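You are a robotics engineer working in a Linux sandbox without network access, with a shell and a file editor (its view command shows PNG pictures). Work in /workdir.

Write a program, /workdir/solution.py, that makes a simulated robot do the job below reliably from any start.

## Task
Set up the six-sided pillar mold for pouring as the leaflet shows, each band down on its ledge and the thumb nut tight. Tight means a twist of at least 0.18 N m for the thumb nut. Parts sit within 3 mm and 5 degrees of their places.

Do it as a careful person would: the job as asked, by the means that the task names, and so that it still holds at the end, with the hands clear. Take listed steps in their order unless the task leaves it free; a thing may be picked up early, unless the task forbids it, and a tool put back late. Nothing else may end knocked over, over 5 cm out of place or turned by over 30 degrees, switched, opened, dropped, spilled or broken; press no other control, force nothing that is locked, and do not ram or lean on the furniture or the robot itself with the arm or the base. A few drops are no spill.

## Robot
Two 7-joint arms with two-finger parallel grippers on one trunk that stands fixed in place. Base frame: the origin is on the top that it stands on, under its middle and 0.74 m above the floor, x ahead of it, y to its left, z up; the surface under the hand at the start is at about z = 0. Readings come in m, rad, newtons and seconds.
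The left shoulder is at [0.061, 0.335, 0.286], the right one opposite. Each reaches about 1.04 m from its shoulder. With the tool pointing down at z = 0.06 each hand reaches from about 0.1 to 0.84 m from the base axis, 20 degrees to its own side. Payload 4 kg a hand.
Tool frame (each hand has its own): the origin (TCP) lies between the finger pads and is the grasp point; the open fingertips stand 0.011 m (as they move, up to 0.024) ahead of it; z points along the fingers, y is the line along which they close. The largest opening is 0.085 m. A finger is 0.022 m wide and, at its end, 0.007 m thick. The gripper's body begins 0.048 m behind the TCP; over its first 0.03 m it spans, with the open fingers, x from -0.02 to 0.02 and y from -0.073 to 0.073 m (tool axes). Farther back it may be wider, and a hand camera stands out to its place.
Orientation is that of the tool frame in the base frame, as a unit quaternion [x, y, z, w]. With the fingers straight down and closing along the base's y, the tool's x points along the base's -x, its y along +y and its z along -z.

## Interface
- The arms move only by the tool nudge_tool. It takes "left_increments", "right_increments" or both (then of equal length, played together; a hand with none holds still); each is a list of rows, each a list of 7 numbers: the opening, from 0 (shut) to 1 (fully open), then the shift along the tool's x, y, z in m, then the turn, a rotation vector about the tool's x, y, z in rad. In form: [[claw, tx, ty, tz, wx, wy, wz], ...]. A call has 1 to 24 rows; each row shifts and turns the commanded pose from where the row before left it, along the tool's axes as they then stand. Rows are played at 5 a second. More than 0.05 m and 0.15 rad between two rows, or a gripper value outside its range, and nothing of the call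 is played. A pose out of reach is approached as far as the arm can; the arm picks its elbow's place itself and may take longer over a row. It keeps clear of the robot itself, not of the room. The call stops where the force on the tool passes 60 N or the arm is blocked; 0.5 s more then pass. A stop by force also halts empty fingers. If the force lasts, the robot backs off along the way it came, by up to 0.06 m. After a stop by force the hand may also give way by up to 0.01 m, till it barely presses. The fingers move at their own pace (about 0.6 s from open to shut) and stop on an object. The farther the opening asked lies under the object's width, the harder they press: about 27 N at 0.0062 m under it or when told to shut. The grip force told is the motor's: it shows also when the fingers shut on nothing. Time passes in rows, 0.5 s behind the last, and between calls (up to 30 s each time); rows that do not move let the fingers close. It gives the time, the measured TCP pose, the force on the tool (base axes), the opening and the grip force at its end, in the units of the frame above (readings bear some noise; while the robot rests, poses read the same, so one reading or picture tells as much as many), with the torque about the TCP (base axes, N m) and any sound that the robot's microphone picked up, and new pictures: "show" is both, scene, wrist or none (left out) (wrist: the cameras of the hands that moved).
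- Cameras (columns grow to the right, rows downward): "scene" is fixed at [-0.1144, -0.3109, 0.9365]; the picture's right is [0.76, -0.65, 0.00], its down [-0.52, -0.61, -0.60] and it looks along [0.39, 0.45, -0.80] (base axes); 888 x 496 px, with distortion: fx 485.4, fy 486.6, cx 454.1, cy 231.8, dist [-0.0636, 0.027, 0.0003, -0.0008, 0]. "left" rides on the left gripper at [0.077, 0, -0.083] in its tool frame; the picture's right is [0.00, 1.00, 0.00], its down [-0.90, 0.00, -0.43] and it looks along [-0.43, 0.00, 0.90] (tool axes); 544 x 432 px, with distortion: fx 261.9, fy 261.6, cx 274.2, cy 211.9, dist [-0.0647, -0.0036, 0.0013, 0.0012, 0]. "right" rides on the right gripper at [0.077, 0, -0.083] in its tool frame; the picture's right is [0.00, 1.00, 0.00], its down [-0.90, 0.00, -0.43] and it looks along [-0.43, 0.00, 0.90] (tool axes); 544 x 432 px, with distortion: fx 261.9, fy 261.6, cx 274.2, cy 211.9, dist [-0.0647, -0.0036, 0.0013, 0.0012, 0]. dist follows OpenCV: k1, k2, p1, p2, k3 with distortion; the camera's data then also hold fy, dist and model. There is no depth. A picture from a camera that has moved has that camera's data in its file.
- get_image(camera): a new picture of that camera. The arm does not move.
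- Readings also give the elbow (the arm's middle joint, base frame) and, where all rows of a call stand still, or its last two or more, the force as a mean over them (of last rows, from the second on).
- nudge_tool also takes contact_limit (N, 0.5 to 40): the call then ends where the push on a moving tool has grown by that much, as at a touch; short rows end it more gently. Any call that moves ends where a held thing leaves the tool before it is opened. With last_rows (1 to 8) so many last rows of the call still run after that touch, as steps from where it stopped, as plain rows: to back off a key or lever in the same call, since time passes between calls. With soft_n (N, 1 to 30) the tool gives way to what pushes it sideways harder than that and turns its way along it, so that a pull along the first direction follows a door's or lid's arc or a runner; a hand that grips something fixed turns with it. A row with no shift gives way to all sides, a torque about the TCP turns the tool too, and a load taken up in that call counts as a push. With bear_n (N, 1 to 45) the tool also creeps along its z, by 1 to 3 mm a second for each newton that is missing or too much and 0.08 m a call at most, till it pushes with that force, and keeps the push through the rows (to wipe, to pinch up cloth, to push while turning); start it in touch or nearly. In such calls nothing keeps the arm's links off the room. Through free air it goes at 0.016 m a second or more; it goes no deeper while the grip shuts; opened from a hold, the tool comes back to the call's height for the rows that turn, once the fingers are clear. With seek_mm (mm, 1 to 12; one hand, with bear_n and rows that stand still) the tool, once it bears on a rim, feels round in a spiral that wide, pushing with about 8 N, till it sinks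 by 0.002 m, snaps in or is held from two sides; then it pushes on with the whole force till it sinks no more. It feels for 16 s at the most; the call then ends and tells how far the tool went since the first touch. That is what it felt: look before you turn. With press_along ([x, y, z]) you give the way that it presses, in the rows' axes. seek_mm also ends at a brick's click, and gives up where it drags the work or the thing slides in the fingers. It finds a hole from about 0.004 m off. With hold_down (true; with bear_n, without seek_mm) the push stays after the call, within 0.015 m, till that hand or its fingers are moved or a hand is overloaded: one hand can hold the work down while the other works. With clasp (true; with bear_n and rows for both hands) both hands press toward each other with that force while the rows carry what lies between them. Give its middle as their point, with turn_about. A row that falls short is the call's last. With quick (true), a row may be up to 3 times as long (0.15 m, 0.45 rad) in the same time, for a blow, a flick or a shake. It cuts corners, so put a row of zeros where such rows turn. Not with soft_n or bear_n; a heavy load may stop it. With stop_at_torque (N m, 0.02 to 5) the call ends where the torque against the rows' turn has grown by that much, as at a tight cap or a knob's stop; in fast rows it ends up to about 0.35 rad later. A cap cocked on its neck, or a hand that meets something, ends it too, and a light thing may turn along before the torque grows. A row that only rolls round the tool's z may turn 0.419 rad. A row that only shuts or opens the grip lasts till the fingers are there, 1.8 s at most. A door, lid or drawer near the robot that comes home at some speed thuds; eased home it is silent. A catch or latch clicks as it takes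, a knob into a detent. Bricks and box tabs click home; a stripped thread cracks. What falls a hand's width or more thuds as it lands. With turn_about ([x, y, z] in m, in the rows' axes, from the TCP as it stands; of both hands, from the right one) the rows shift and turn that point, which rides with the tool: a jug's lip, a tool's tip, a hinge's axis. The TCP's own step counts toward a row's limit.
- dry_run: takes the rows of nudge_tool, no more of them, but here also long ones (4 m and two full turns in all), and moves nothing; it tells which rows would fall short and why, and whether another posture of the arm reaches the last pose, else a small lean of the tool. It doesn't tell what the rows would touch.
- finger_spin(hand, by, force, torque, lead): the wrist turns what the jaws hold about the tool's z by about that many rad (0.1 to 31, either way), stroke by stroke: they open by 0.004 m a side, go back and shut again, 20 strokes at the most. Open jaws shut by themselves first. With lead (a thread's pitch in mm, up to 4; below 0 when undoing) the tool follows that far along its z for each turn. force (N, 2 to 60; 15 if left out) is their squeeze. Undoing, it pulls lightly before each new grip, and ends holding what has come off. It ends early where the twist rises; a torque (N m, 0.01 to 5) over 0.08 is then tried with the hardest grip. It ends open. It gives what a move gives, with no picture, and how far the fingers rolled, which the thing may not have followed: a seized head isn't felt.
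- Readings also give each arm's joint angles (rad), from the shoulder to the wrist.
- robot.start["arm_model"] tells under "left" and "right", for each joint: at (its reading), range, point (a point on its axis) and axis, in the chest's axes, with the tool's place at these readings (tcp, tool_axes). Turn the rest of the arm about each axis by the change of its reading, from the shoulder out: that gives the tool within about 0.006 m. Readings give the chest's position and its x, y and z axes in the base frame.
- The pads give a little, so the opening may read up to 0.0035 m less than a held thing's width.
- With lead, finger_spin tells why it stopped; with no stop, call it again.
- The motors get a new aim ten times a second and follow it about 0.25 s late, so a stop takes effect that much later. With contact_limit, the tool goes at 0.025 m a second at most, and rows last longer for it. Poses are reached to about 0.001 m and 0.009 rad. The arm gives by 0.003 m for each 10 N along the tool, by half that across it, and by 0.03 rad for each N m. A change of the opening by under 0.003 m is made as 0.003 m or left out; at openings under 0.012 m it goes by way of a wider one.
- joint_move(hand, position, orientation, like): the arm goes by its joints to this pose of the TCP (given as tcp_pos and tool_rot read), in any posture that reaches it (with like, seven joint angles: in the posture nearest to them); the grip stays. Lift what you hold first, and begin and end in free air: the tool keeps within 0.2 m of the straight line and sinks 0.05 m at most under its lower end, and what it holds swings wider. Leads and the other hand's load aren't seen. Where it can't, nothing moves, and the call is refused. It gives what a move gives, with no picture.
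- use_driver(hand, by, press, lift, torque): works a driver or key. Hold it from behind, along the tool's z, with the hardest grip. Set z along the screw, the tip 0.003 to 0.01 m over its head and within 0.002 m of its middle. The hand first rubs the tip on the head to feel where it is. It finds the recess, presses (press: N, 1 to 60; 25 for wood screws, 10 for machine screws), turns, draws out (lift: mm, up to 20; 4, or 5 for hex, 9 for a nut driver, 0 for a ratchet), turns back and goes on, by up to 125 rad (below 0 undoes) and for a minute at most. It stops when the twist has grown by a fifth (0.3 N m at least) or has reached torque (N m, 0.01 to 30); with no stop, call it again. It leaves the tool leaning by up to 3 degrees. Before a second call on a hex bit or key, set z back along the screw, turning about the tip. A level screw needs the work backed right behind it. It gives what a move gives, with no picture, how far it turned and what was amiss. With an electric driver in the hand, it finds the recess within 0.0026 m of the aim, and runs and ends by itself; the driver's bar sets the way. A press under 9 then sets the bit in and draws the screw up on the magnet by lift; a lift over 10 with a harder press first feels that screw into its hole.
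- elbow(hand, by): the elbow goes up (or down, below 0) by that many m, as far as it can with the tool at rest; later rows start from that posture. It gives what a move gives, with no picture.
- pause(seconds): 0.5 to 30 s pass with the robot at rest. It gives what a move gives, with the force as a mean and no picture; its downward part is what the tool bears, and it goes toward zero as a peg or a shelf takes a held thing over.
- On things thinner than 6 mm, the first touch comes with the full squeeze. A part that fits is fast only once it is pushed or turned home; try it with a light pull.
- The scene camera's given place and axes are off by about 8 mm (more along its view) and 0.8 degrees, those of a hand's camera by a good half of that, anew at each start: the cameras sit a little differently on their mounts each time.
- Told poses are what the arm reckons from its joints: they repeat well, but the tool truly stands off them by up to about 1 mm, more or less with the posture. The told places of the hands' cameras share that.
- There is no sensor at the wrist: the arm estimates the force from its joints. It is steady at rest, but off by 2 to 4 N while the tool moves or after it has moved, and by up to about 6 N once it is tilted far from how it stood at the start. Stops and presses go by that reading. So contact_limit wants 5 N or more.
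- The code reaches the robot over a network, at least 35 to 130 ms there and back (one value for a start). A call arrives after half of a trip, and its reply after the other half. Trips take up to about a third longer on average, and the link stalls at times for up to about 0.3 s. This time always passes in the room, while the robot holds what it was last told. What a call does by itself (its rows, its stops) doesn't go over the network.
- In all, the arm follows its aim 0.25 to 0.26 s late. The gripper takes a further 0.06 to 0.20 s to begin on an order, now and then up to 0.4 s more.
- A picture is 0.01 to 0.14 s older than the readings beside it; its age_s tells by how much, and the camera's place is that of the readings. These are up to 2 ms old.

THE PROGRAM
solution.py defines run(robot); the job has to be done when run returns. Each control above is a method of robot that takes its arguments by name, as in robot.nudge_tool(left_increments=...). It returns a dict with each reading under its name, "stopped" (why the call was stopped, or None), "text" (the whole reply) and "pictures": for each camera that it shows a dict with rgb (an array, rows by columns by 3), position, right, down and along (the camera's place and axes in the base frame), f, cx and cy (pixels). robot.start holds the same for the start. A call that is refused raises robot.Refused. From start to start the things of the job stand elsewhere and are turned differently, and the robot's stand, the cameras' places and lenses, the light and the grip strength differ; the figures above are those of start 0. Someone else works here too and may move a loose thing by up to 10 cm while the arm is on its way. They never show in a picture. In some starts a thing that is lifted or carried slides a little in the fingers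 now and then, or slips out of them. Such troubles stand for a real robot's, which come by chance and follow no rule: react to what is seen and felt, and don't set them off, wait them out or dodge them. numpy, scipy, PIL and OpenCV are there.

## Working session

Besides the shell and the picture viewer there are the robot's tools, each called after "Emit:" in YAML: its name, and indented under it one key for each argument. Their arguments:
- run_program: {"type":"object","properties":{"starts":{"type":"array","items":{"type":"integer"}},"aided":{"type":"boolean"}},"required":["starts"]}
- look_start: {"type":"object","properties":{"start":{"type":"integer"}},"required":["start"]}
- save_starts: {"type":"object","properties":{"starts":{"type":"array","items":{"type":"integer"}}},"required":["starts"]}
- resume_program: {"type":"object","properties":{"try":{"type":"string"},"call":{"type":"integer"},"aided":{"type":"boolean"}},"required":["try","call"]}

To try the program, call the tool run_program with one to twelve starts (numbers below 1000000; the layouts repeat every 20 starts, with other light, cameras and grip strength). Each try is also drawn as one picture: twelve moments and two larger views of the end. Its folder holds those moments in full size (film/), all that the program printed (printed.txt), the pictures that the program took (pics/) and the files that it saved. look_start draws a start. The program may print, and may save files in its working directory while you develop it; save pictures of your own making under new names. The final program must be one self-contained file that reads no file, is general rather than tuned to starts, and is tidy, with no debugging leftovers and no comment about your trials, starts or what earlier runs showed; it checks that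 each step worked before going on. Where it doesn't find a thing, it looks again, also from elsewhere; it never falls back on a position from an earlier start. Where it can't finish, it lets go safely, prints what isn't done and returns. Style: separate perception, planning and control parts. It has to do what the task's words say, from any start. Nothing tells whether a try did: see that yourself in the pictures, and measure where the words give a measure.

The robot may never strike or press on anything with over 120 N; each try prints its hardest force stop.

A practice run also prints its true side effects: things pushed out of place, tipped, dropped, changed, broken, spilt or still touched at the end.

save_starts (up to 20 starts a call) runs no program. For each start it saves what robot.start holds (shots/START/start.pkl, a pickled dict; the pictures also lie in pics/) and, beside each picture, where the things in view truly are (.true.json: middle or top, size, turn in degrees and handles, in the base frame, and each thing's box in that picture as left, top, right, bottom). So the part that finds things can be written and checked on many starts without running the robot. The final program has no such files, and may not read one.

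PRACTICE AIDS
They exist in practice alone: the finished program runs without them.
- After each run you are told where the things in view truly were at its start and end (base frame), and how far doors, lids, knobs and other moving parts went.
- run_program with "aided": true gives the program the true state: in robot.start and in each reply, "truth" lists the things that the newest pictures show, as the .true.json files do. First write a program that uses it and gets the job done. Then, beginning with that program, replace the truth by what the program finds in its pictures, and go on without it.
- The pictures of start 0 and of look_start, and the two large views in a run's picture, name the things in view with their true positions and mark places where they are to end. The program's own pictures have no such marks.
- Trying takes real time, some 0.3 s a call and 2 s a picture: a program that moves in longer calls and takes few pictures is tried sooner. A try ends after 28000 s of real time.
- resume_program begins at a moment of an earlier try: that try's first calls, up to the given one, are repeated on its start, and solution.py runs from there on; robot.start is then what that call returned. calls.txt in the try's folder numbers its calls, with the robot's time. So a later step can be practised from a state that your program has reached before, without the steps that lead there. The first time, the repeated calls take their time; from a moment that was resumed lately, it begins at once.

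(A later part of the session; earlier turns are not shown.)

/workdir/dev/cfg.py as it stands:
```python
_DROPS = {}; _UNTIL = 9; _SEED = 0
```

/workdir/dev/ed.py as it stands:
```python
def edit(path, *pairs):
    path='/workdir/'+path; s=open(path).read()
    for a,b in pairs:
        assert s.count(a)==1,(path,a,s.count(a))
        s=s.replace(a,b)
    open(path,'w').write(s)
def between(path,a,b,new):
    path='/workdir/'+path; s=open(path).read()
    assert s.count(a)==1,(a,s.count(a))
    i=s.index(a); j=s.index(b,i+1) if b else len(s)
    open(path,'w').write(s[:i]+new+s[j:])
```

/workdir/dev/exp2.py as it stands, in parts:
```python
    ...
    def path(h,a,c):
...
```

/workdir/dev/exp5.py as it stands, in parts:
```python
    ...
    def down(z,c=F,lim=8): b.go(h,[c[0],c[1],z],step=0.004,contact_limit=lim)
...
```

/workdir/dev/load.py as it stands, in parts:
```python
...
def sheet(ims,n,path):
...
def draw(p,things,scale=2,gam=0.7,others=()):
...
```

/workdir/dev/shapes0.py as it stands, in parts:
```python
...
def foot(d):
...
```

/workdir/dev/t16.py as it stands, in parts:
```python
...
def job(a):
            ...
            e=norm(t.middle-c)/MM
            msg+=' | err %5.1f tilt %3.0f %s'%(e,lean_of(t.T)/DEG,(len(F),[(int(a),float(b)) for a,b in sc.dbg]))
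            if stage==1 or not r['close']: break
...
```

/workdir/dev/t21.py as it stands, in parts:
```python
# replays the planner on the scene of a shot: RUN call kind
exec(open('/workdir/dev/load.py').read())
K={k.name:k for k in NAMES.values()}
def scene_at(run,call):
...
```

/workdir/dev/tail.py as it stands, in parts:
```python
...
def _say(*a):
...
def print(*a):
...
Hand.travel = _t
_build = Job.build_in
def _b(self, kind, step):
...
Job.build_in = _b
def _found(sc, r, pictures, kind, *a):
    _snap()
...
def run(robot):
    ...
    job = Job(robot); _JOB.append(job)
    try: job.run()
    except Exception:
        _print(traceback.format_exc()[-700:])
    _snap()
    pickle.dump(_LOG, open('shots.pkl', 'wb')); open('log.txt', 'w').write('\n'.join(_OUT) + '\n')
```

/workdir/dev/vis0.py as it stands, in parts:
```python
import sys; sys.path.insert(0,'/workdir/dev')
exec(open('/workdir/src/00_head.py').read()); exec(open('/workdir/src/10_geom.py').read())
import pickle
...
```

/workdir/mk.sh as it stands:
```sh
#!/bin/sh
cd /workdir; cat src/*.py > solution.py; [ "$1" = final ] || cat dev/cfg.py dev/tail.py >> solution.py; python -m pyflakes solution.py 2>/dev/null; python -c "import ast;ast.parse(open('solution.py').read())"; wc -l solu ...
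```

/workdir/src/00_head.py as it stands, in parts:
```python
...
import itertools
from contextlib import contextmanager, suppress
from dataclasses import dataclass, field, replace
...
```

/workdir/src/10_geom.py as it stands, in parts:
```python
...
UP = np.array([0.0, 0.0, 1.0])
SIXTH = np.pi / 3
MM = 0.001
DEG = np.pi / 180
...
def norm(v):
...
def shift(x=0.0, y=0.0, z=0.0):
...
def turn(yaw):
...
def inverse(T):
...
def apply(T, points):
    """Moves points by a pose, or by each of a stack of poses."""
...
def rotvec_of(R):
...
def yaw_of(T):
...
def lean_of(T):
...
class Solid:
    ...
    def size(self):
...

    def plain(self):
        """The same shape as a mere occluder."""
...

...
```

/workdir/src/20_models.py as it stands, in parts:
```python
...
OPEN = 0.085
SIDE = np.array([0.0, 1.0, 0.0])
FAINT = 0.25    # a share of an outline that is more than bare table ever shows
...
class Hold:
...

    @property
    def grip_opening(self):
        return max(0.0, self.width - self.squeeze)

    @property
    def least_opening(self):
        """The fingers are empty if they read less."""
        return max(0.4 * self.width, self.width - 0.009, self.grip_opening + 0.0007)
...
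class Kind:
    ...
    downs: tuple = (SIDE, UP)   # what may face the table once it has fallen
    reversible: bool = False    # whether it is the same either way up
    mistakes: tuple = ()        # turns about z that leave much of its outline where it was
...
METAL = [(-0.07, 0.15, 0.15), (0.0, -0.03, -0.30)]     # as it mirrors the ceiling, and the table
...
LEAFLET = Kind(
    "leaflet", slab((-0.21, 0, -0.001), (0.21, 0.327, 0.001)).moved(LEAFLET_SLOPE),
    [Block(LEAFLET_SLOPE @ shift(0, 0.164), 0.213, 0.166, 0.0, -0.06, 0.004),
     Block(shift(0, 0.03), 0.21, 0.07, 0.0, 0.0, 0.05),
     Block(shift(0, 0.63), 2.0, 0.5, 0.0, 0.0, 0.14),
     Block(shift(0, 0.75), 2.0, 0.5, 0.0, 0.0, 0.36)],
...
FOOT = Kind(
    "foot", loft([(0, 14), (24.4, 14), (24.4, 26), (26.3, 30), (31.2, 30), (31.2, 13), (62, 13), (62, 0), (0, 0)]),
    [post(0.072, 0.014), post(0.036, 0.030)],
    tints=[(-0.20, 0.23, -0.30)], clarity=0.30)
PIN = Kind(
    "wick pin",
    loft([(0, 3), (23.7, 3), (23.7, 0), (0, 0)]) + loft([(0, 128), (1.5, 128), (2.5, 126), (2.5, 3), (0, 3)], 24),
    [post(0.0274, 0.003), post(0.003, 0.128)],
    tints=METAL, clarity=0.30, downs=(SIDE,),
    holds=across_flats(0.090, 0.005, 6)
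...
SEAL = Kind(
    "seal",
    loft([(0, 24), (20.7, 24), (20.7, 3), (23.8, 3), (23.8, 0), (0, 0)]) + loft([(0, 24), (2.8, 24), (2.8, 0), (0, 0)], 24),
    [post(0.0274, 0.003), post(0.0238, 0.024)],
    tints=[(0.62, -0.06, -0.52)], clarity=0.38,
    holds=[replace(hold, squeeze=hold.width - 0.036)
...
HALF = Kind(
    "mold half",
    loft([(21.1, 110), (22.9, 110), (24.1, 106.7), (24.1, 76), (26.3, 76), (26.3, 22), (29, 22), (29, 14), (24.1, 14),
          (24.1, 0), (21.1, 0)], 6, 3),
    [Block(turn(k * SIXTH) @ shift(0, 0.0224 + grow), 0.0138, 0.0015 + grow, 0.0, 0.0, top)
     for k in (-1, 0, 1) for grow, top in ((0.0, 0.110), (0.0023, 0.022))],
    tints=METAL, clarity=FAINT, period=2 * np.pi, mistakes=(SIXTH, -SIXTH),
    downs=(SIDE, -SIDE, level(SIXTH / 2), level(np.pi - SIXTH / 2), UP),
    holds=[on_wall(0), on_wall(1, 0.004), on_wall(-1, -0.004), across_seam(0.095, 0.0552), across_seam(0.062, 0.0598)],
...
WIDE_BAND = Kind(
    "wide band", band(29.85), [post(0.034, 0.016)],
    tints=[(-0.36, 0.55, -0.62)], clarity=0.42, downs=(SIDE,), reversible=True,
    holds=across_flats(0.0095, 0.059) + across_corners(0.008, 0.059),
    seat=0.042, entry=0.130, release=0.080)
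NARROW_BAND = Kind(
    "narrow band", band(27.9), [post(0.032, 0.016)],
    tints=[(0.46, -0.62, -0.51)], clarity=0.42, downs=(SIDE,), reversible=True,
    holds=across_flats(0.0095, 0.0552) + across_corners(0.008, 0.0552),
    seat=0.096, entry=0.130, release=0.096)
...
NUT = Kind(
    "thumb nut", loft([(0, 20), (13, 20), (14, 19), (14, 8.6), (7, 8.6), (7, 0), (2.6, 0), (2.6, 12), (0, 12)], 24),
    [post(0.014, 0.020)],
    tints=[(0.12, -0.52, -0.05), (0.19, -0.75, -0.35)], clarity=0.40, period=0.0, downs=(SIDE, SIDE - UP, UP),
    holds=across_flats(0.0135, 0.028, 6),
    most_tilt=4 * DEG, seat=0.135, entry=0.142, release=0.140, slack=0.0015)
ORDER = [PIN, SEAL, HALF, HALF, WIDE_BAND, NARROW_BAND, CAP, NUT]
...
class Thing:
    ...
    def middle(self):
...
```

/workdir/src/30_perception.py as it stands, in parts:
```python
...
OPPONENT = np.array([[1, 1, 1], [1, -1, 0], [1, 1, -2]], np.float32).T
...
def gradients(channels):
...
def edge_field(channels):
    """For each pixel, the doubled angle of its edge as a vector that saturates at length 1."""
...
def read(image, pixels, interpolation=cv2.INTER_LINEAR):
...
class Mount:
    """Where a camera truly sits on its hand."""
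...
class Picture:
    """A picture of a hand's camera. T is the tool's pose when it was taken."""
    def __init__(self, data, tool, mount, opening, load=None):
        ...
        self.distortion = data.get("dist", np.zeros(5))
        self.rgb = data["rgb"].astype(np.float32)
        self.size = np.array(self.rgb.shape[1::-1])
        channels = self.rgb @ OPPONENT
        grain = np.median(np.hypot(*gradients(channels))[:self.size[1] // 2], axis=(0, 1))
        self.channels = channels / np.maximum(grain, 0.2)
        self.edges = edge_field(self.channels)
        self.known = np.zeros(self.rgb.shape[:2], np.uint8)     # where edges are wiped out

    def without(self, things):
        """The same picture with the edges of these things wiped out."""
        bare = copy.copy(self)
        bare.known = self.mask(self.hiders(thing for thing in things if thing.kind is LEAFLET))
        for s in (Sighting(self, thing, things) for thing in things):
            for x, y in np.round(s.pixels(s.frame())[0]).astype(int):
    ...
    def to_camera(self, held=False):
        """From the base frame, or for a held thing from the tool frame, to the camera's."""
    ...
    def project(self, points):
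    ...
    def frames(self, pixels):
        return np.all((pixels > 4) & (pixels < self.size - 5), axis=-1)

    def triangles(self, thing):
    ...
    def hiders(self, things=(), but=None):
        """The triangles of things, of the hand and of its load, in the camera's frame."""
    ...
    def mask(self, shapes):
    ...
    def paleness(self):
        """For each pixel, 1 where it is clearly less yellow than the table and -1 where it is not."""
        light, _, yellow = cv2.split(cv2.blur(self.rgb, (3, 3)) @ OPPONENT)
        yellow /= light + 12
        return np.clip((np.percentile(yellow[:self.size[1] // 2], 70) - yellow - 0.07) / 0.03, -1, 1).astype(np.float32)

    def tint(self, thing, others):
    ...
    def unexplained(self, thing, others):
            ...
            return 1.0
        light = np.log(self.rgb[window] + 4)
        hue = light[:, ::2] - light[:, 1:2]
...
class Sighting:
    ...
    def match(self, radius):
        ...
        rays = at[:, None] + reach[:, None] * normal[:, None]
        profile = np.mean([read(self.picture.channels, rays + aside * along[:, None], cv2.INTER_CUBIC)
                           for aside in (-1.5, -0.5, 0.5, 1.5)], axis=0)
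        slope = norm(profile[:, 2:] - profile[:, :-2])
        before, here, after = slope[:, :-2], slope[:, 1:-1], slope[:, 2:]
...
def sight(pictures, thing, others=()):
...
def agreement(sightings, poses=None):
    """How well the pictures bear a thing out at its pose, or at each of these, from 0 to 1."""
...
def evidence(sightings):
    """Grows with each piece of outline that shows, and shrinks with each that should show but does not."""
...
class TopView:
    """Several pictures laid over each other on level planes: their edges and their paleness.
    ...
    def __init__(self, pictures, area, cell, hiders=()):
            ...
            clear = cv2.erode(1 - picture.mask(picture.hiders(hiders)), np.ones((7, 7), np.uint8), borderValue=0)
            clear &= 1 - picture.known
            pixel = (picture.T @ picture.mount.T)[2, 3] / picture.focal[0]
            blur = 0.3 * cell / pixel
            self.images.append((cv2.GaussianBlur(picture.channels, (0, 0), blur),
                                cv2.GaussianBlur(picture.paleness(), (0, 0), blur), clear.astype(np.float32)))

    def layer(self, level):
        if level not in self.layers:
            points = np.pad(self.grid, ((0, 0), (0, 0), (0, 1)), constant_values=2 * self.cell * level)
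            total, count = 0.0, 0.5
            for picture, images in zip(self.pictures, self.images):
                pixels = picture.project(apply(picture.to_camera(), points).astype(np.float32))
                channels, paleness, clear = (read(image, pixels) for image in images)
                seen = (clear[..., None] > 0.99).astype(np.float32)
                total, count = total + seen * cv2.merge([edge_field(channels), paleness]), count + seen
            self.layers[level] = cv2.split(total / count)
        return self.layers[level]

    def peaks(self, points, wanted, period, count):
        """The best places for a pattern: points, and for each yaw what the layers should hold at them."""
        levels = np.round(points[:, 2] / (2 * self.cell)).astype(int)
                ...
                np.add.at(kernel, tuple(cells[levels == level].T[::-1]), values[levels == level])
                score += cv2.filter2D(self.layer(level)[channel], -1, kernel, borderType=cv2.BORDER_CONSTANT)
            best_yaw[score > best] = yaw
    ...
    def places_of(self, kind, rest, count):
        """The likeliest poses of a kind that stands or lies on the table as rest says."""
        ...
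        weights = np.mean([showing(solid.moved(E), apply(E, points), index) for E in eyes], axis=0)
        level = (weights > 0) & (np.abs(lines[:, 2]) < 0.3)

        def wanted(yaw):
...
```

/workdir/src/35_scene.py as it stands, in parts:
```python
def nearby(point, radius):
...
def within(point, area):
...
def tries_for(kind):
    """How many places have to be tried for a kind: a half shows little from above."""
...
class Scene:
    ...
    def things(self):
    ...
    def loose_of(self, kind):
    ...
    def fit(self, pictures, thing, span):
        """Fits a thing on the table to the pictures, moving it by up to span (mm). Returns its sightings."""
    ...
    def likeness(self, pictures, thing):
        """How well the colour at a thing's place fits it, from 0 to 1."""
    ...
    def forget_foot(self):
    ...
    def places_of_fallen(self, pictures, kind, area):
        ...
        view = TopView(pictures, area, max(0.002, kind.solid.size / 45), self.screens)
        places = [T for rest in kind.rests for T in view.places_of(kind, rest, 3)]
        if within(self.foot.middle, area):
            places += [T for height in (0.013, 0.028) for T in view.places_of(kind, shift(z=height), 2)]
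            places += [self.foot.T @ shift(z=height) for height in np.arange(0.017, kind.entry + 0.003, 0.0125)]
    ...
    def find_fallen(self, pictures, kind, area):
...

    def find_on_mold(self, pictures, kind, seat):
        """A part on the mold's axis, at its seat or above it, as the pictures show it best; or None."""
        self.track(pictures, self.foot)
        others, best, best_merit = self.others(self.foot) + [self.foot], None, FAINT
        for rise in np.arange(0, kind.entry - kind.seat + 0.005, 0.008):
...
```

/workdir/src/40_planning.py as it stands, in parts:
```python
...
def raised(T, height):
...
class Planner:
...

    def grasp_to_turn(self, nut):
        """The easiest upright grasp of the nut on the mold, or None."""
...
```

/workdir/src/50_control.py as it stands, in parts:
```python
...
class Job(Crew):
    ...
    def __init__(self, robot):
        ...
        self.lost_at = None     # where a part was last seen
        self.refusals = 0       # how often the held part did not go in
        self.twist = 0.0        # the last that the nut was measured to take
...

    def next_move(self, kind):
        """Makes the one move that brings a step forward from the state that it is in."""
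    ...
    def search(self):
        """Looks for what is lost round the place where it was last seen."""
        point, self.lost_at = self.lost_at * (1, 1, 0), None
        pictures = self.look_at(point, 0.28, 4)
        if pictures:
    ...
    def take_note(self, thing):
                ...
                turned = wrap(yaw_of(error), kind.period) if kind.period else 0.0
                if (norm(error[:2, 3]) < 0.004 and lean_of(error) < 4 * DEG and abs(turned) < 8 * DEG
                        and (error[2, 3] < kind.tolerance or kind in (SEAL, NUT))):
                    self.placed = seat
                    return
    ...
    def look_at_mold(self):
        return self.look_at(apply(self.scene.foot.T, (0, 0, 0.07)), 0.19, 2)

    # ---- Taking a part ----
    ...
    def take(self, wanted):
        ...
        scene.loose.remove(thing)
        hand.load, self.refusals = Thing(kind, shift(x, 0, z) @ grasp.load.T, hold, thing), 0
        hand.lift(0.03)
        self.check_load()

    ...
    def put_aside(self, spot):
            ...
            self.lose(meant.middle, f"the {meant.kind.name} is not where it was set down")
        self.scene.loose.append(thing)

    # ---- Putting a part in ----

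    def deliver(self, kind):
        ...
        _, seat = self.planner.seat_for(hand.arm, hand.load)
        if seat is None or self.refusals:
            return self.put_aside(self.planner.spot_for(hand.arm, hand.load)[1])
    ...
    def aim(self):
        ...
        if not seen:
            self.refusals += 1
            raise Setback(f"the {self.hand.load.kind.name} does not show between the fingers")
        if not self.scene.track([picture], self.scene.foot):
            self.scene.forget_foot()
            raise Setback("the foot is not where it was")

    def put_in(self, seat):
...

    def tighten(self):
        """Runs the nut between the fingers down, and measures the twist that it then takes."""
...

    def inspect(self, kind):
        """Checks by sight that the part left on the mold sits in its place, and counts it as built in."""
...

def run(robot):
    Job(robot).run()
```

```bash
cd /workdir; export OMP_NUM_THREADS=1; python -V; cat > /tmp/e2.py <<'E'
import sys; sys.path.insert(0,'/workdir/dev')
from ed import *
edit('src/00_head.py',("from contextlib import","from collections import Counter\nfrom contextlib import"))
edit('src/10_geom.py',
('''    def plain(self):''','''    def tipped(self, towards, angle):
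        """The pose, over the origin, in which it touches the table and leans to a side."""
        T = pose(rotvec=angle * np.cross(UP, towards)) @ shift(*-self.middle)
        return shift(z=-apply(T, self.corners)[:, 2].min()) @ T

    def plain(self):'''))
edit('src/20_models.py',
('''    reversible: bool = False ''','''    leanings: tuple = ()        # degrees by which it may topple until something props it up
    reversible: bool = False '''),
('''    @property
    def twins(self):''','''    @property
    def props(self):
        """Some of the ways in which it leans on other things."""
        return [self.solid.tipped(down, angle * DEG) for down in self.downs if not down[2] for angle in self.leanings]

    @property
    def twins(self):'''),
("tints=METAL, clarity=0.30, downs=(SIDE,),","tints=METAL, clarity=0.30, downs=(SIDE,), leanings=(40, 55, 70, 85, 112),"),
("    downs=(SIDE, -SIDE, level(SIXTH / 2), level(np.pi - SIXTH / 2), UP),","    downs=(SIDE, -SIDE, level(SIXTH / 2), level(np.pi - SIXTH / 2), UP), leanings=(25, 50, 72),"))
edit('src/30_perception.py',
("""        self.known = np.zeros(self.rgb.shape[:2], np.uint8)     # where edges are wiped out
""","""        self.known = np.zeros(self.rgb.shape[:2], np.uint8)     # where edges are wiped out,
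        self.veiled = self.known                                # and where none are asked for
"""),
("""        bare.known = self.mask(self.hiders(thing for thing in things if thing.kind is LEAFLET))
""","""        bare.veiled = self.mask(self.hiders(thing for thing in things if thing.kind is LEAFLET))
        bare.known = bare.veiled.copy()
"""),
("""        return np.all((pixels > 4) & (pixels < self.size - 5), axis=-1)
""","""        x, y = np.clip(pixels, 0, self.size - 1).astype(int).T
        return np.all((pixels > 4) & (pixels < self.size - 5), axis=-1) & (self.veiled[y, x] == 0)
"""),
("""        level = (weights > 0) & (np.abs(lines[:, 2]) < 0.3)
""","""        weights *= 1 - lines[:, 2] ** 2
        level = (weights > 0) & (np.abs(lines[:, 2]) < 0.8)
"""))
edit('src/35_scene.py',
("""        places = [T for rest in kind.rests for T in view.places_of(kind, rest, 3)]
""","""        places = [T for rest in kind.rests for T in view.places_of(kind, rest, 3)]
        places += [T for prop in kind.props for T in view.places_of(kind, prop, 1)]
"""),
('''    def find_on_mold(self, pictures, kind, seat):
        """A part on the mold's axis, at its seat or above it, as the pictures show it best; or None."""
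        self.track(pictures, self.foot)
''','''    def check_halves(self, pictures):
        """Whether the halves that were built in still show. If not, they and all later parts count no longer."""
        mold, count = self.mold, len(self.built)
        for part, thing in zip(list(self.built), mold[1:]):
            sightings = sight(pictures, thing, mold + self.loose) if part.kind is HALF else []
            if sum(s.weights.sum() for s in sightings) > 180 and agreement(sightings) < 0.8 * FAINT:
                self.built = [each for each in self.built if each.kind in (PIN, SEAL, HALF) and each is not part]
        return len(self.built) == count

    def find_on_mold(self, pictures, kind, seat):
        """A part on the mold's axis, at its seat or above it, as the pictures show it best; or None."""
'''))
edit('src/40_planning.py',
('''    def grasp_to_turn(self, nut):''','''    def grasp_to_push(self, band):
        """The easiest grasp of a band at its seat, or None."""
        return self.cheapest([band], lambda arm, load: (0.0 if load.hold.true else np.inf, None))

    def grasp_to_turn(self, nut):'''))
between('src/50_control.py','        self.refusals = 0       #','    def next_move(self, kind):','''        self.regrip = False     # whether the held part has to be set down and taken anew
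        self.pushes = 0         # how often the band that was last taken has been pushed on the mold
        self.twist = 0.0        # the last that the nut was measured to take

    def run(self):
        try:
            self.get_ready()
            self.build()
        except Setback as setback:
            print(f"Giving up: {setback}.")
        finally:
            self.withdraw()
        left = ORDER[len(self.scene.built):]
        print("Not done: " + ", ".join(kind.name for kind in left) if left else "The mold is set up.")

    def build(self):
        moves, surveys = Counter(), Counter()
        while len(self.scene.built) < len(ORDER):
            step, surveys_before = len(self.scene.built), self.surveys
            if moves[step] >= self.MOVES or surveys[step] > self.SURVEYS:
                raise Setback(f"the {ORDER[step].name} could not be built in")
            try:
                self.next_move(ORDER[step])
            except Setback as setback:
                print(f"Setback: {setback}.")
                self.back_off()
                self.untangle()
            moves[step] += 1
            surveys[step] += self.surveys - surveys_before

''')
edit('src/50_control.py',
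("""        point, self.lost_at = self.lost_at * (1, 1, 0), None
""","""        self.check_halves()
        point, self.lost_at = self.lost_at * (1, 1, 0), None
"""),
("""                if (norm(error[:2, 3]) < 0.004 and lean_of(error) < 4 * DEG and abs(turned) < 8 * DEG
                        and (error[2, 3] < kind.tolerance or kind in (SEAL, NUT))):
""","""                if (norm(error[:2, 3]) < 0.004 and lean_of(error) < 8 * DEG and abs(turned) < 8 * DEG
                        and (self.is_seated(kind, error) or kind in (SEAL, NUT) or self.may_push(kind))):
"""),
('''        return self.look_at(apply(self.scene.foot.T, (0, 0, 0.07)), 0.19, 2)
''','''        pictures = self.look_at(apply(self.scene.foot.T, (0, 0, 0.07)), 0.19, 2)
        self.track_foot(pictures)
        return pictures

    def track_foot(self, pictures):
        if not self.scene.track(pictures, self.scene.foot):
            self.scene.forget_foot()
            raise Setback("the foot is not where it was")

    def check_halves(self, pictures=None):
        """Makes sure that no half has been knocked or pulled out of the mold."""
        scene = self.scene
        if any(part.kind is HALF for part in scene.built) and not scene.check_halves(pictures or self.look_at_mold()):
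            self.lose(scene.foot.middle, "a half has come out of the mold")
'''),
("""        hand.load, self.refusals = Thing(kind, shift(x, 0, z) @ grasp.load.T, hold, thing), 0
        hand.lift(0.03)
""","""        hand.load = Thing(kind, shift(x, 0, z) @ grasp.load.T, hold, thing)
        self.regrip, self.pushes = within(thing.middle, nearby(scene.foot.middle, 0.04)), 0
        hand.lift(HEADROOM - hand.load_height if self.regrip else 0.03)
"""),
("""        self.scene.loose.append(thing)

    # ---- Putting""","""        self.scene.loose.append(thing)
        self.check_halves()

    # ---- Putting"""),
("if seat is None or self.refusals:","if seat is None or self.regrip:"),
("""            self.refusals += 1
            raise Setback(f"the {self.hand.load.kind.name} does not show between the fingers")
        if not self.scene.track([picture], self.scene.foot):
            self.scene.forget_foot()
            raise Setback("the foot is not where it was")
""","""            self.regrip = True
            raise Setback(f"the {self.hand.load.kind.name} does not show between the fingers")
        self.track_foot([picture])
"""),
("""        self.refusals += 1
        raise Setback(f"the {kind.name} does not go in")""","""        self.regrip = True
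        raise Setback(f"the {kind.name} does not go in")"""),
('''    def tighten(self):''','''    def may_push(self, kind):
        return kind in (WIDE_BAND, NARROW_BAND) and self.pushes < 3

    def push_band(self, kind, seat, rise):
        """Takes hold of a band that has stuck so far over its ledge, and pushes it down."""
        self.pushes += 1
        grasp = self.planner.grasp_to_push(Thing(kind, self.scene.foot.T @ seat))
        if not grasp:
            raise Setback(f"there is no way to push the {kind.name}")
        hand, above = self.use(grasp.arm), drawn_out(grasp.pick, OPEN, HEADROOM)
        hand.asked = grasp.opening
        self.go(above)
        hand.settle(above)
        hand.feel(raised(grasp.pick, rise), 10)
        hand.grip(0.0)
        hand.feel(grasp.pick, 15)
        hand.bear_down(12 + 6 * self.pushes, 0.0005)
        hand.grip(grasp.opening)
        self.back_off()

    def tighten(self):'''))
between('src/50_control.py','    def inspect(self, kind):','def run(robot)','''    @staticmethod
    def is_seated(kind, error):
        """Whether a part that stands off its seat by this pose is in its place."""
        return lean_of(error) < 4 * DEG and error[2, 3] < kind.tolerance

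    def inspect(self, kind):
        """Checks by sight that the part left on the mold sits in its place, and counts it as built in."""
        scene, seat, pictures = self.scene, self.placed, self.look_at_mold()
        part = scene.find_on_mold(pictures, kind, seat)
        if not part:
            self.placed = None
            self.lose(scene.foot.middle, f"the {kind.name} does not show on the mold")
        error = inverse(scene.foot.T @ seat) @ part.T
        print(f"{kind.name}: {np.round(error[:3, 3] / MM, 1)} mm, {np.round(rotvec_of(error) / DEG, 1)} degrees")
        if self.is_seated(kind, error) and (kind is not NUT or self.twist >= self.TWIST_NEEDED):
            self.placed = None
            scene.built.append(Thing(kind, seat @ shift(*error[:2, 3]) @ turn(yaw_of(error))))
            self.check_halves(pictures)
        elif kind is NUT and lean_of(error) < 4 * DEG:
            self.twist = 0.0
            self.tighten_anew(part)
        elif kind is SEAL:
            self.press_seal()
        elif self.may_push(kind):
            self.push_band(kind, seat, error[2, 3])
        else:
            self.placed = None
            self.lose(scene.foot.middle, f"the {kind.name} is not seated")


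''')
between('dev/tail.py','_build = Job.build_in','def _found','''_next = Job.next_move
def _b(self, kind):
    if len(self.scene.built) > _UNTIL: raise KeyError('end of test')
    return _next(self, kind)
Job.next_move = _b
def _restore(job, st):
    K = {k.name: k for k in ORDER}; sc = job.scene; sc.calibrated = True
    for side, T in st['mounts'].items(): sc.mounts[side].T = np.array(T)
    for n, T in st['things']:
        T = np.array(T)
        if n == 'leaflet': sc.leaflet = Thing(LEAFLET, T)
        elif n == 'foot': sc.foot = Thing(FOOT, T)
        elif norm((T[:3, 3] - sc.foot.T[:3, 3])[:2]) < 0.005 and T[2, 2] > 0.999: sc.built.append(Thing(K[n], inverse(sc.foot.T) @ T))
        else: sc.loose.append(Thing(K[n], T))
    job.hand = [h for h in job.hands.values() if h.side == st['hand']][0]
    job.get_ready = lambda: None
    if st['what'] == 'placed': job.placed = job.planner.seats(ORDER[len(sc.built)])[0]
    if st['what'] == 'lost': job.lost_at = job.hand.pose[:3, 3]
''')
edit('dev/tail.py',("    try: job.run()\n","    if _STATE: _restore(job, _STATE)\n    try: job.run()\n"),
("    pickle.dump(_LOG","    import resource; _say('peak MB', resource.getrusage(resource.RUSAGE_SELF).ru_maxrss // 1024, 'cpu', resource.getrusage(resource.RUSAGE_SELF).ru_utime)\n    pickle.dump(_LOG"))
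E
python /tmp/e2.py; cat > dev/resume.py <<'E'
# RUN call placed|lost|none until : writes cfg.py with the state at a shot
import pickle,glob,sys
S=pickle.load(open(glob.glob(f'/workdir/runs/{sys.argv[1]}*/shots.pkl')[0],'rb')); c=int(sys.argv[2]); s=min(S,key=lambda s:abs(s['call']-c))
st=dict(mounts={x['hand']:x['mount'].tolist() for x in S},things=[(n,T.tolist()) for n,T,h in s['scene'] if not h],hand=s['hand'],what=sys.argv[3])
print(s['call'],s['tag'],[n for n,_ in st['things']])
open('/workdir/dev/cfg.py','w').write(f'_DROPS = {{}}; _UNTIL = {sys.argv[4]}; _SEED = 0\n_STATE = {st!r}\n')
E
cat > dev/t30.py <<'E'
# find_fallen on shots lo..hi of a run: RUN lo hi kind radius x y
import sys; a=sys.argv; sys.argv=a[:1]
exec(open('/workdir/dev/t21.py').read())
S=[s for s in pickle.load(open(glob.glob(f'/workdir/runs/{a[1]}*/shots.pkl')[0],'rb')) if int(a[2])<=s['call']<=int(a[3])]
sc,pl,s,_=scene_at(a[1],int(a[2])); k=K[a[4]]; ps=[Picture(s,s['tcp'],Mount(s['mount']),s['opening']) for s in S]
t0=time.time(); F=sc.find_fallen(ps,k,nearby(np.array(a[6:8],float),float(a[5])) if len(a)>5 else sc.TABLE)
print(len(ps),sc.dbg,[(t.middle.round(3),round(lean_of(t.T)/DEG)) for t in F],time.time()-t0)
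if F: sheet([cv2.resize(draw(p,F[:1],2,others=sc.things)[0],None,fx=.7,fy=.7) for p in ps[:4]],2,'/workdir/dev/o.png')
E
python dev/t30.py 037_start301 77 84 "wick pin" 0.25 0.36 0; python dev/t30.py 037_start301 85 114 "wick pin"
```

```text
Python 3.13.15
4 ['64:71/0.40/0.67', '69:66/0.36/0.66', '116:51/0.56/0.75', '85:15/0.23/0.80', '8:-10/0.01/0.95', '0:-11/0.01/0.95', '39:-16/0.04/1.00'] [(array([ 0.453, -0.001,  0.049]), 65)] 13.767880916595459
14 ['63:128/0.39/0.78', '99:10/0.27/1.00', '112:7/0.24/1.00', '85:2/0.20/1.00', '0:-5/0.01/0.88', '70:-9/0.14/1.00'] [(array([ 0.453, -0.002,  0.051]), 64), (array([0.563, 0.268, 0.013]), 100)] 53.88746500015259
```

```bash
cd /workdir; python dev/resume.py 037_start303 262 placed 5; ./mk.sh; sed -i 's/(len(F),\[(int(a),float(b)) for a,b in sc.dbg\])/(len(F),sc.dbg[:3])/' dev/t16.py
```

```text
262 look_at_mold look_at look_from look ['leaflet', 'foot', 'wick pin', 'seal', 'mold half', 'mold half', 'narrow band', 'thumb nut', 'centering cap']
2366 solution.py
```

Emit:
resume_program:
  try: "037_start303"
  call: 262
  aided: true

```text
start 303: the program crashed; ended at 499 s after 0 calls; force stops 0; side effects: none; picture: runs/038_start303/film.png
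truly, at the start (base frame, m): mold foot middle [0.394, -0.104, 0.015], turned 76.0 degrees; wick pin middle [0.185, -0.013, 0.064], turned 44.0 degrees; mold seal middle [0.403, 0.112, 0.012], turned -1.0 degrees; mold half middle [0.395, 0.035, 0.055], turned 127.0 degrees; mold half middle [0.217, 0.1, 0.055], turned -159.0 degrees; wide band middle [0.27, -0.354, 0.008], turned -8.0 degrees; narrow band middle [0.299, -0.247, 0.008], turned 98.0 degrees; centering cap middle [0.179, -0.208, 0.008], turned 161.0 degrees; thumb nut middle [0.267, -0.172, 0.01], turned -167.0 degrees; leaflet middle [0.605, -0.046, 0.133], turned -88.0 degrees
truly, at the end (base frame, m): mold foot middle [0.394, -0.104, 0.015], turned 76.0 degrees; wick pin middle [0.394, -0.104, 0.078], turned 16.0 degrees; mold half middle [0.405, -0.093, 0.075], turned -44.0 degrees; mold half middle [0.385, -0.114, 0.076], turned 136.0 degrees; wide band middle [0.395, -0.104, 0.054], turned 16.0 degrees; narrow band middle [0.299, -0.247, 0.008], turned 98.0 degrees; centering cap middle [0.179, -0.208, 0.008], turned 161.0 degrees; thumb nut middle [0.267, -0.172, 0.01], turned -167.0 degrees; leaflet middle [0.605, -0.046, 0.133], turned -88.0 degrees
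Traceback (most recent call last):
  File "solution.py", line 2357, in run
    _RNG[0] = np.random.default_rng(int(robot.start['pictures']['scene']['rgb'].sum()) + _SEED)
                                        ~~~~~~~~~~~~~~~~~~~~~~~^^^^^^^^^
KeyError: 'scene'
```

Emit:
resume_program:
  try: "037_start303"
  call: 262
  aided: true

```text
start 303: the program ran to its end; ended at 588 s after 56 calls; force stops 0; side effects: none; picture: runs/039_start303/film.png
truly, at the start (base frame, m): mold foot middle [0.394, -0.104, 0.015], turned 76.0 degrees; wick pin middle [0.185, -0.013, 0.064], turned 44.0 degrees; mold seal middle [0.403, 0.112, 0.012], turned -1.0 degrees; mold half middle [0.395, 0.035, 0.055], turned 127.0 degrees; mold half middle [0.217, 0.1, 0.055], turned -159.0 degrees; wide band middle [0.27, -0.354, 0.008], turned -8.0 degrees; narrow band middle [0.299, -0.247, 0.008], turned 98.0 degrees; centering cap middle [0.179, -0.208, 0.008], turned 161.0 degrees; thumb nut middle [0.267, -0.172, 0.01], turned -167.0 degrees; leaflet middle [0.605, -0.046, 0.133], turned -88.0 degrees
truly, at the end (base frame, m): mold foot middle [0.394, -0.104, 0.015], turned 76.0 degrees; wick pin middle [0.394, -0.104, 0.078], turned 16.0 degrees; mold half middle [0.404, -0.094, 0.075], turned -44.0 degrees; mold half middle [0.385, -0.115, 0.075], turned 136.0 degrees; wide band middle [0.394, -0.104, 0.05], turned 16.0 degrees; narrow band middle [0.394, -0.104, 0.104], turned -164.0 degrees; centering cap middle [0.179, -0.208, 0.008], turned 161.0 degrees; thumb nut middle [0.267, -0.172, 0.01], turned -167.0 degrees
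Traceback (most recent call last):
  File "solution.py", line 2361, in run
    try: job.run()
         ~~~~~~~^^
  File "solution.py", line 1863, in run
    self.build()
    ~~~~~~~~~~^^
  File "solution.py", line 1878, in build
    self.next_move(ORDER[step])
    ~~~~~~~~~~~~~~^^^^^^^^^^^^^
  File "solution.py", line 2333, in _b
    if len(self.scene.built) > _UNTIL: raise KeyError('end of test')
                                       ^^^^^^^^^^^^^^^^^^^^^^^^^^^^^
KeyError: 'end of test'
```

```bash
cd /workdir; cut -c1-170 runs/039_start303/log.txt | head -24; tail -1 runs/039_start303/log.txt; python dev/resume.py 037_start301 75 lost 0; ./mk.sh
```

```text
   #4 track foot True [ 395.1 -104.1] 15.8 agr 0.59
> #4 wide band: [0.1 0.  4.9] mm, [-0.3  1.9  0.2] degrees
   #10 feel left [-1.8  1.  -0. ] F [3.9 0.5 1.5]
   #11 grip 0.0000 -> 0.0592 F 26.8
   #12 feel left [-0.6  0.7  3.9] F [-0.4  6.   7.9]
   #14 grip 0.0830 -> 0.0832 F 0.0
   #19 track foot True [ 395. -104.] 16.1 agr 0.58
> #19 wide band: [ 0.1 -0.9  0.7] mm, [ 0.2  0.3 -0.1] degrees
   #19 grasp ('left', 'narrow band', 2, array([-82.,  -0.,   0.]), array([ 0.298, -0.247,  0.024]))
   #21 track narrow band True [ 299.8 -245.9] 38.1 agr 0.76
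   #23 track narrow band True [ 299.6 -245. ] 38.2 agr 0.77
   #23 track narrow band True [ 299.5 -245.1] 38.2 agr 0.80
   #28 feel left [-0.1  1.  -0.1] F [2.9 0.  0. ]
   #33 grip 0.0000 -> 0.0550 F 26.9
   #35 load narrow band True agr 0.75 open 0.0550 drift [0. 0. 0.] [0. 0. 0.]
   #37 load narrow band True agr 0.64 open 0.0550 drift [ 0. -0.  0.] [-0.   0.3 -0. ]
   #37 track foot True [ 394.6 -103.8] 16.2 agr 0.61
   #42 feel left [ 0.2 -0.1 -0.2] F [ 1.6 -0.3  0.3]
   #43 load narrow band True agr 0.65 open 0.0550 drift [ 0.1 -0.  -0.1] [0.2 0.6 0.3]
   #43 track foot True [ 394.2 -103.7] 16.0 agr 0.58
   #48 feel left [ 0.2 -0.   3.5] F [4.9 1.3 6.5]
   #49 grip 0.0762 -> 0.0762 F 0.0
   #54 track foot True [ 394.8 -103.8] 16.3 agr 0.55
> #54 narrow band: [-0.4 -0.6  1.8] mm, [-0.2 -0.1  0.2] degrees
peak MB 189 cpu 6.521191
75 next_move deliver check_load look ['leaflet', 'foot', 'wide band', 'narrow band', 'thumb nut', 'seal', 'centering cap', 'mold half', 'mold half']
2366 solution.py
```

Emit:
resume_program:
  try: "037_start301"
  call: 75
  aided: true

```text
start 301: the program ran to its end; ended at 368 s after 84 calls; force stops 0; side effects: none; picture: runs/040_start301/film.png
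truly, at the start (base frame, m): mold foot middle [0.243, 0.049, 0.015], turned -91.0 degrees; wick pin middle [0.383, -0.029, 0.064], turned -15.0 degrees; mold seal middle [0.053, 0.129, 0.012], turned -61.0 degrees; mold half middle [0.248, 0.209, 0.055], turned 72.0 degrees; mold half middle [0.37, 0.198, 0.055], turned -52.0 degrees; wide band middle [0.119, -0.216, 0.008], turned 29.0 degrees; narrow band middle [0.108, -0.052, 0.008], turned -166.0 degrees; centering cap middle [0.4, -0.131, 0.008], turned -27.0 degrees; thumb nut middle [0.331, -0.267, 0.01], turned 137.0 degrees; leaflet middle [0.564, 0.052, 0.133], turned -87.0 degrees; fall candle middle [0.885, -0.218, 0.084], turned -83.0 degrees; fall candle middle [0.877, -0.36, 0.084], turned -86.0 degrees; fall candle middle [0.885, -0.076, 0.084], turned -90.0 degrees
truly, at the end (base frame, m): mold foot middle [0.243, 0.049, 0.015], turned -91.0 degrees; wick pin middle [0.242, 0.049, 0.078], turned 89.0 degrees; mold seal middle [0.053, 0.129, 0.012], turned -61.0 degrees; mold half middle [0.248, 0.209, 0.055], turned 72.0 degrees; mold half middle [0.37, 0.198, 0.055], turned -52.0 degrees; wide band middle [0.119, -0.216, 0.008], turned 29.0 degrees; narrow band middle [0.108, -0.052, 0.008], turned -166.0 degrees; centering cap middle [0.4, -0.131, 0.008], turned -27.0 degrees; thumb nut middle [0.331, -0.267, 0.01], turned 137.0 degrees
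Traceback (most recent call last):
  File "solution.py", line 2361, in run
    try: job.run()
         ~~~~~~~^^
  File "solution.py", line 1863, in run
    self.build()
    ~~~~~~~~~~^^
  File "solution.py", line 1878, in build
    self.next_move(ORDER[step])
    ~~~~~~~~~~~~~~^^^^^^^^^^^^^
  File "solution.py", line 2333, in _b
    if len(self.scene.built) > _UNTIL: raise KeyError('end of test')
                                       ^^^^^^^^^^^^^^^^^^^^^^^^^^^^^
KeyError: 'end of test'
```

```bash
cd /workdir; export OMP_NUM_THREADS=1; cat > /tmp/e3.py <<'E'
import sys; sys.path.insert(0,'/workdir/dev')
from ed import *
edit('src/30_perception.py',
("""        self.rgb = data["rgb"].astype(np.float32)
""","""        self.rgb = np.ascontiguousarray(data["rgb"], np.uint8)
"""),
("""        channels = self.rgb @ OPPONENT
        grain = np.median(np.hypot(*gradients(channels))[:self.size[1] // 2], axis=(0, 1))
        self.channels = channels / np.maximum(grain, 0.2)
        self.edges = edge_field(self.channels)
""","""        grain = np.median(np.hypot(*gradients(self.rgb @ OPPONENT))[:self.size[1] // 2], axis=(0, 1))
        self.mixing = OPPONENT / np.maximum(grain, 0.2)     # from colours to channels in units of their grain
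        self.edges = edge_field(self.rgb @ self.mixing)
"""),
("cv2.split(cv2.blur(self.rgb, (3, 3)) @ OPPONENT)","cv2.split(cv2.blur(self.rgb @ OPPONENT, (3, 3)))"),
("light = np.log(self.rgb[window] + 4)","light = np.log(self.rgb[window] + 4.0)"),
("""        profile = np.mean([read(self.picture.channels, rays + aside * along[:, None], cv2.INTER_CUBIC)
                           for aside in (-1.5, -0.5, 0.5, 1.5)], axis=0)
""","""        profile = np.mean([read(self.picture.rgb, rays + aside * along[:, None], cv2.INTER_CUBIC)
                           for aside in (-1.5, -0.5, 0.5, 1.5)], axis=0) @ self.picture.mixing
"""))
between('src/30_perception.py','            clear &= 1 - picture.known','    def peaks(self','''            clear &= 1 - picture.known
            pixel = (picture.T @ picture.mount.T)[2, 3] / picture.focal[0]
            image = cv2.GaussianBlur(cv2.merge([picture.rgb, picture.paleness()]), (0, 0), 0.3 * cell / pixel)
            self.images.append((image, 255 * clear))

    def layer(self, level, channel):
        """Channels 0 and 1 hold the edges; channel 2 runs from -1 for table to 1 for pale things."""
        if level not in self.layers:
            points = np.pad(self.grid, ((0, 0), (0, 0), (0, 1)), constant_values=2 * self.cell * level)
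            total, count = 0.0, 0.5
            for picture, images in zip(self.pictures, self.images):
                pixels = picture.project(apply(picture.to_camera(), points).astype(np.float32))
                image, clear = (read(image, pixels).astype(np.float32) for image in images)
                seen = (clear[..., None] > 252).astype(np.float32)
                total += seen * cv2.merge([edge_field(image[..., :3] @ picture.mixing), image[..., 3] / 127.5 - 1])
                count += seen
            self.layers[level] = [np.round(127 * each).astype(np.int8) for each in cv2.split(total / count)]
        return self.layers[level][channel].astype(np.float32)

''')
edit('src/30_perception.py',
("self.layer(level)[channel]","self.layer(level, channel)"),
('''        """For each pixel, 1 where it is clearly less yellow than the table and -1 where it is not."""''','''        """An image that is white where the picture is clearly less yellow than the table."""'''),
("""        return np.clip((np.percentile(yellow[:self.size[1] // 2], 70) - yellow - 0.07) / 0.03, -1, 1).astype(np.float32)
""","""        table = np.percentile(yellow[:self.size[1] // 2], 70)
        return np.interp(table - yellow, (0.04, 0.10), (0, 255)).astype(np.uint8)
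"""))
edit('src/35_scene.py',
("""        places = [T for rest in kind.rests for T in view.places_of(kind, rest, 3)]
        places += [T for prop in kind.props for T in view.places_of(kind, prop, 1)]
""","""        upright, *lying = kind.rests
        places = view.places_of(kind, upright, tries_for(kind))
        places += [T for rest in lying for T in view.places_of(kind, rest, 3)]
        places += [T for prop in kind.props for T in view.places_of(kind, prop, 1)]
"""))
E
python /tmp/e3.py; grep -n "\.channels\|\.rgb" src/*.py; python dev/t31.py
```

```text
src/30_perception.py:69:        self.rgb = np.ascontiguousarray(data["rgb"], np.uint8)
src/30_perception.py:70:        self.size = np.array(self.rgb.shape[1::-1])
src/30_perception.py:71:        grain = np.median(np.hypot(*gradients(self.rgb @ OPPONENT))[:self.size[1] // 2], axis=(0, 1))
src/30_perception.py:73:        self.edges = edge_field(self.rgb @ self.mixing)
src/30_perception.py:74:        self.known = np.zeros(self.rgb.shape[:2], np.uint8)     # where edges are wiped out,
src/30_perception.py:120:        mask = np.zeros(self.rgb.shape[:2], np.uint8)
src/30_perception.py:128:        light, _, yellow = cv2.split(cv2.blur(self.rgb @ OPPONENT, (3, 3)))
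src/30_perception.py:143:        pixels = [self.rgb[inside > self.mask(self.hiders())], self.rgb[beside]]
src/30_perception.py:159:        light = np.log(self.rgb[window] + 4.0)
src/30_perception.py:199:        profile = np.mean([read(self.picture.rgb, rays + aside * along[:, None], cv2.INTER_CUBIC)
src/30_perception.py:314:            image = cv2.GaussianBlur(cv2.merge([picture.rgb, picture.paleness()]), (0, 0), 0.3 * cell / pixel)
20 ['158784', '55116']
pictures [40, 57] ['159208', '96116'] 1
leaflet [40, 92] ['203400', '116084'] 5
foot [40, 75] ['203400', '115904'] 6
cal [40, 93] ['209416', '107832'] 8
standing [40, 134] ['254468', '135304'] 56
adjust [40, 43] ['254468', '135368'] 57
8
fallen [40, 126] ['254468', '180196'] 262
[(array([ 0.251, -0.076,  0.055]), np.float64(1.8128044993574107e-07)), (array([0.736, 0.384, 0.06 ]), np.float64(0.16612916982248935))]
```

```bash
cd /workdir; export OMP_NUM_THREADS=1; (python dev/t25.py > dev/t25.out 2>&1; python dev/t18.py > dev/t18.out 2>&1; python dev/t22.py > dev/t22.out 2>&1;  python dev/t16.py > dev/t16.out 2>&1 ) & 
cat > dev/t32.py <<'E'
import sys; a=sys.argv; sys.argv=a[:1]
exec(open('/workdir/dev/t21.py').read())
S=[s for s in pickle.load(open('/workdir/runs/037_start304/shots.pkl','rb')) if s['call']<56 and 'look_from' in s['tag']][:14]
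sc,pl,s,_=scene_at('037_start304',58); M=pickle.load(open('/workdir/runs/037_start304/shots.pkl','rb')); M={x['hand']:x['mount'] for x in M}
ps=[Picture(s,s['tcp'],Mount(M[s['hand']]),s['opening']) for s in S]
H=sc.loose_of(HALF); sc.loose=[t for t in sc.loose if t not in H]
bare=[p.without(sc.things) for p in ps]
for h in H:
    for P in (ps,bare):
        t=Thing(HALF,h.T); ss=sc.fit(P,t,4); print(h.middle,'agr',agreement(ss),'ev',evidence(ss),'like',sc.likeness(P,t),[round(float(agreement([x])),2) for x in ss])
v=TopView(bare,sc.TABLE,0.0028,sc.screens); print([T[:2,3].round(3) for T in v.places_of(HALF,np.eye(4),16)])
E
python dev/t32.py
```

```text
[ 0.251 -0.077  0.055] agr 0.4071178507346148 ev 310.3310141849059 like 0.9898330675735116 [0.3, 0.35, 0.26, 0.43, 0.36, 0.36, 0.33, 0.37, 0.34, 0.39, 0.38, 0.34]
[ 0.251 -0.077  0.055] agr 0.4045581582315677 ev 302.04307555272845 like 0.9925301165168967 [0.27, 0.36, 0.25, 0.43, 0.36, 0.36, 0.33, 0.36, 0.34, 0.39, 0.38, 0.34]
[ 0.162 -0.163  0.055] agr 0.33615217599439434 ev 183.47898763681698 like 0.9417911351906756 [0.29, 0.24, 0.23, 0.46, 0.21, 0.29, 0.19, 0.23, 0.49, 0.31, 0.11]
[ 0.162 -0.163  0.055] agr 0.33293250662201107 ev 175.55628301939035 like 0.9395302152389985 [0.22, 0.24, 0.21, 0.46, 0.18, 0.29, 0.19, 0.23, 0.49, 0.31, 0.11]
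[array([-0.044, -0.049]), array([ 0.264, -0.082]), array([ 0.152, -0.155]), array([ 0.043, -0.004]), array([-0.038,  0.046]), array([-0.007,  0.002]), array([ 0.068, -0.351]), array([-0.069, -0.01 ]), array([-0.069,  0.055]), array([-0.01 , -0.049]), array([ 0.813, -0.432]), array([ 0.113, -0.379]), array([0.735, 0.374]), array([ 0.136, -0.346]), array([0.141, 0.371]), array([0.074, 0.354])]
```

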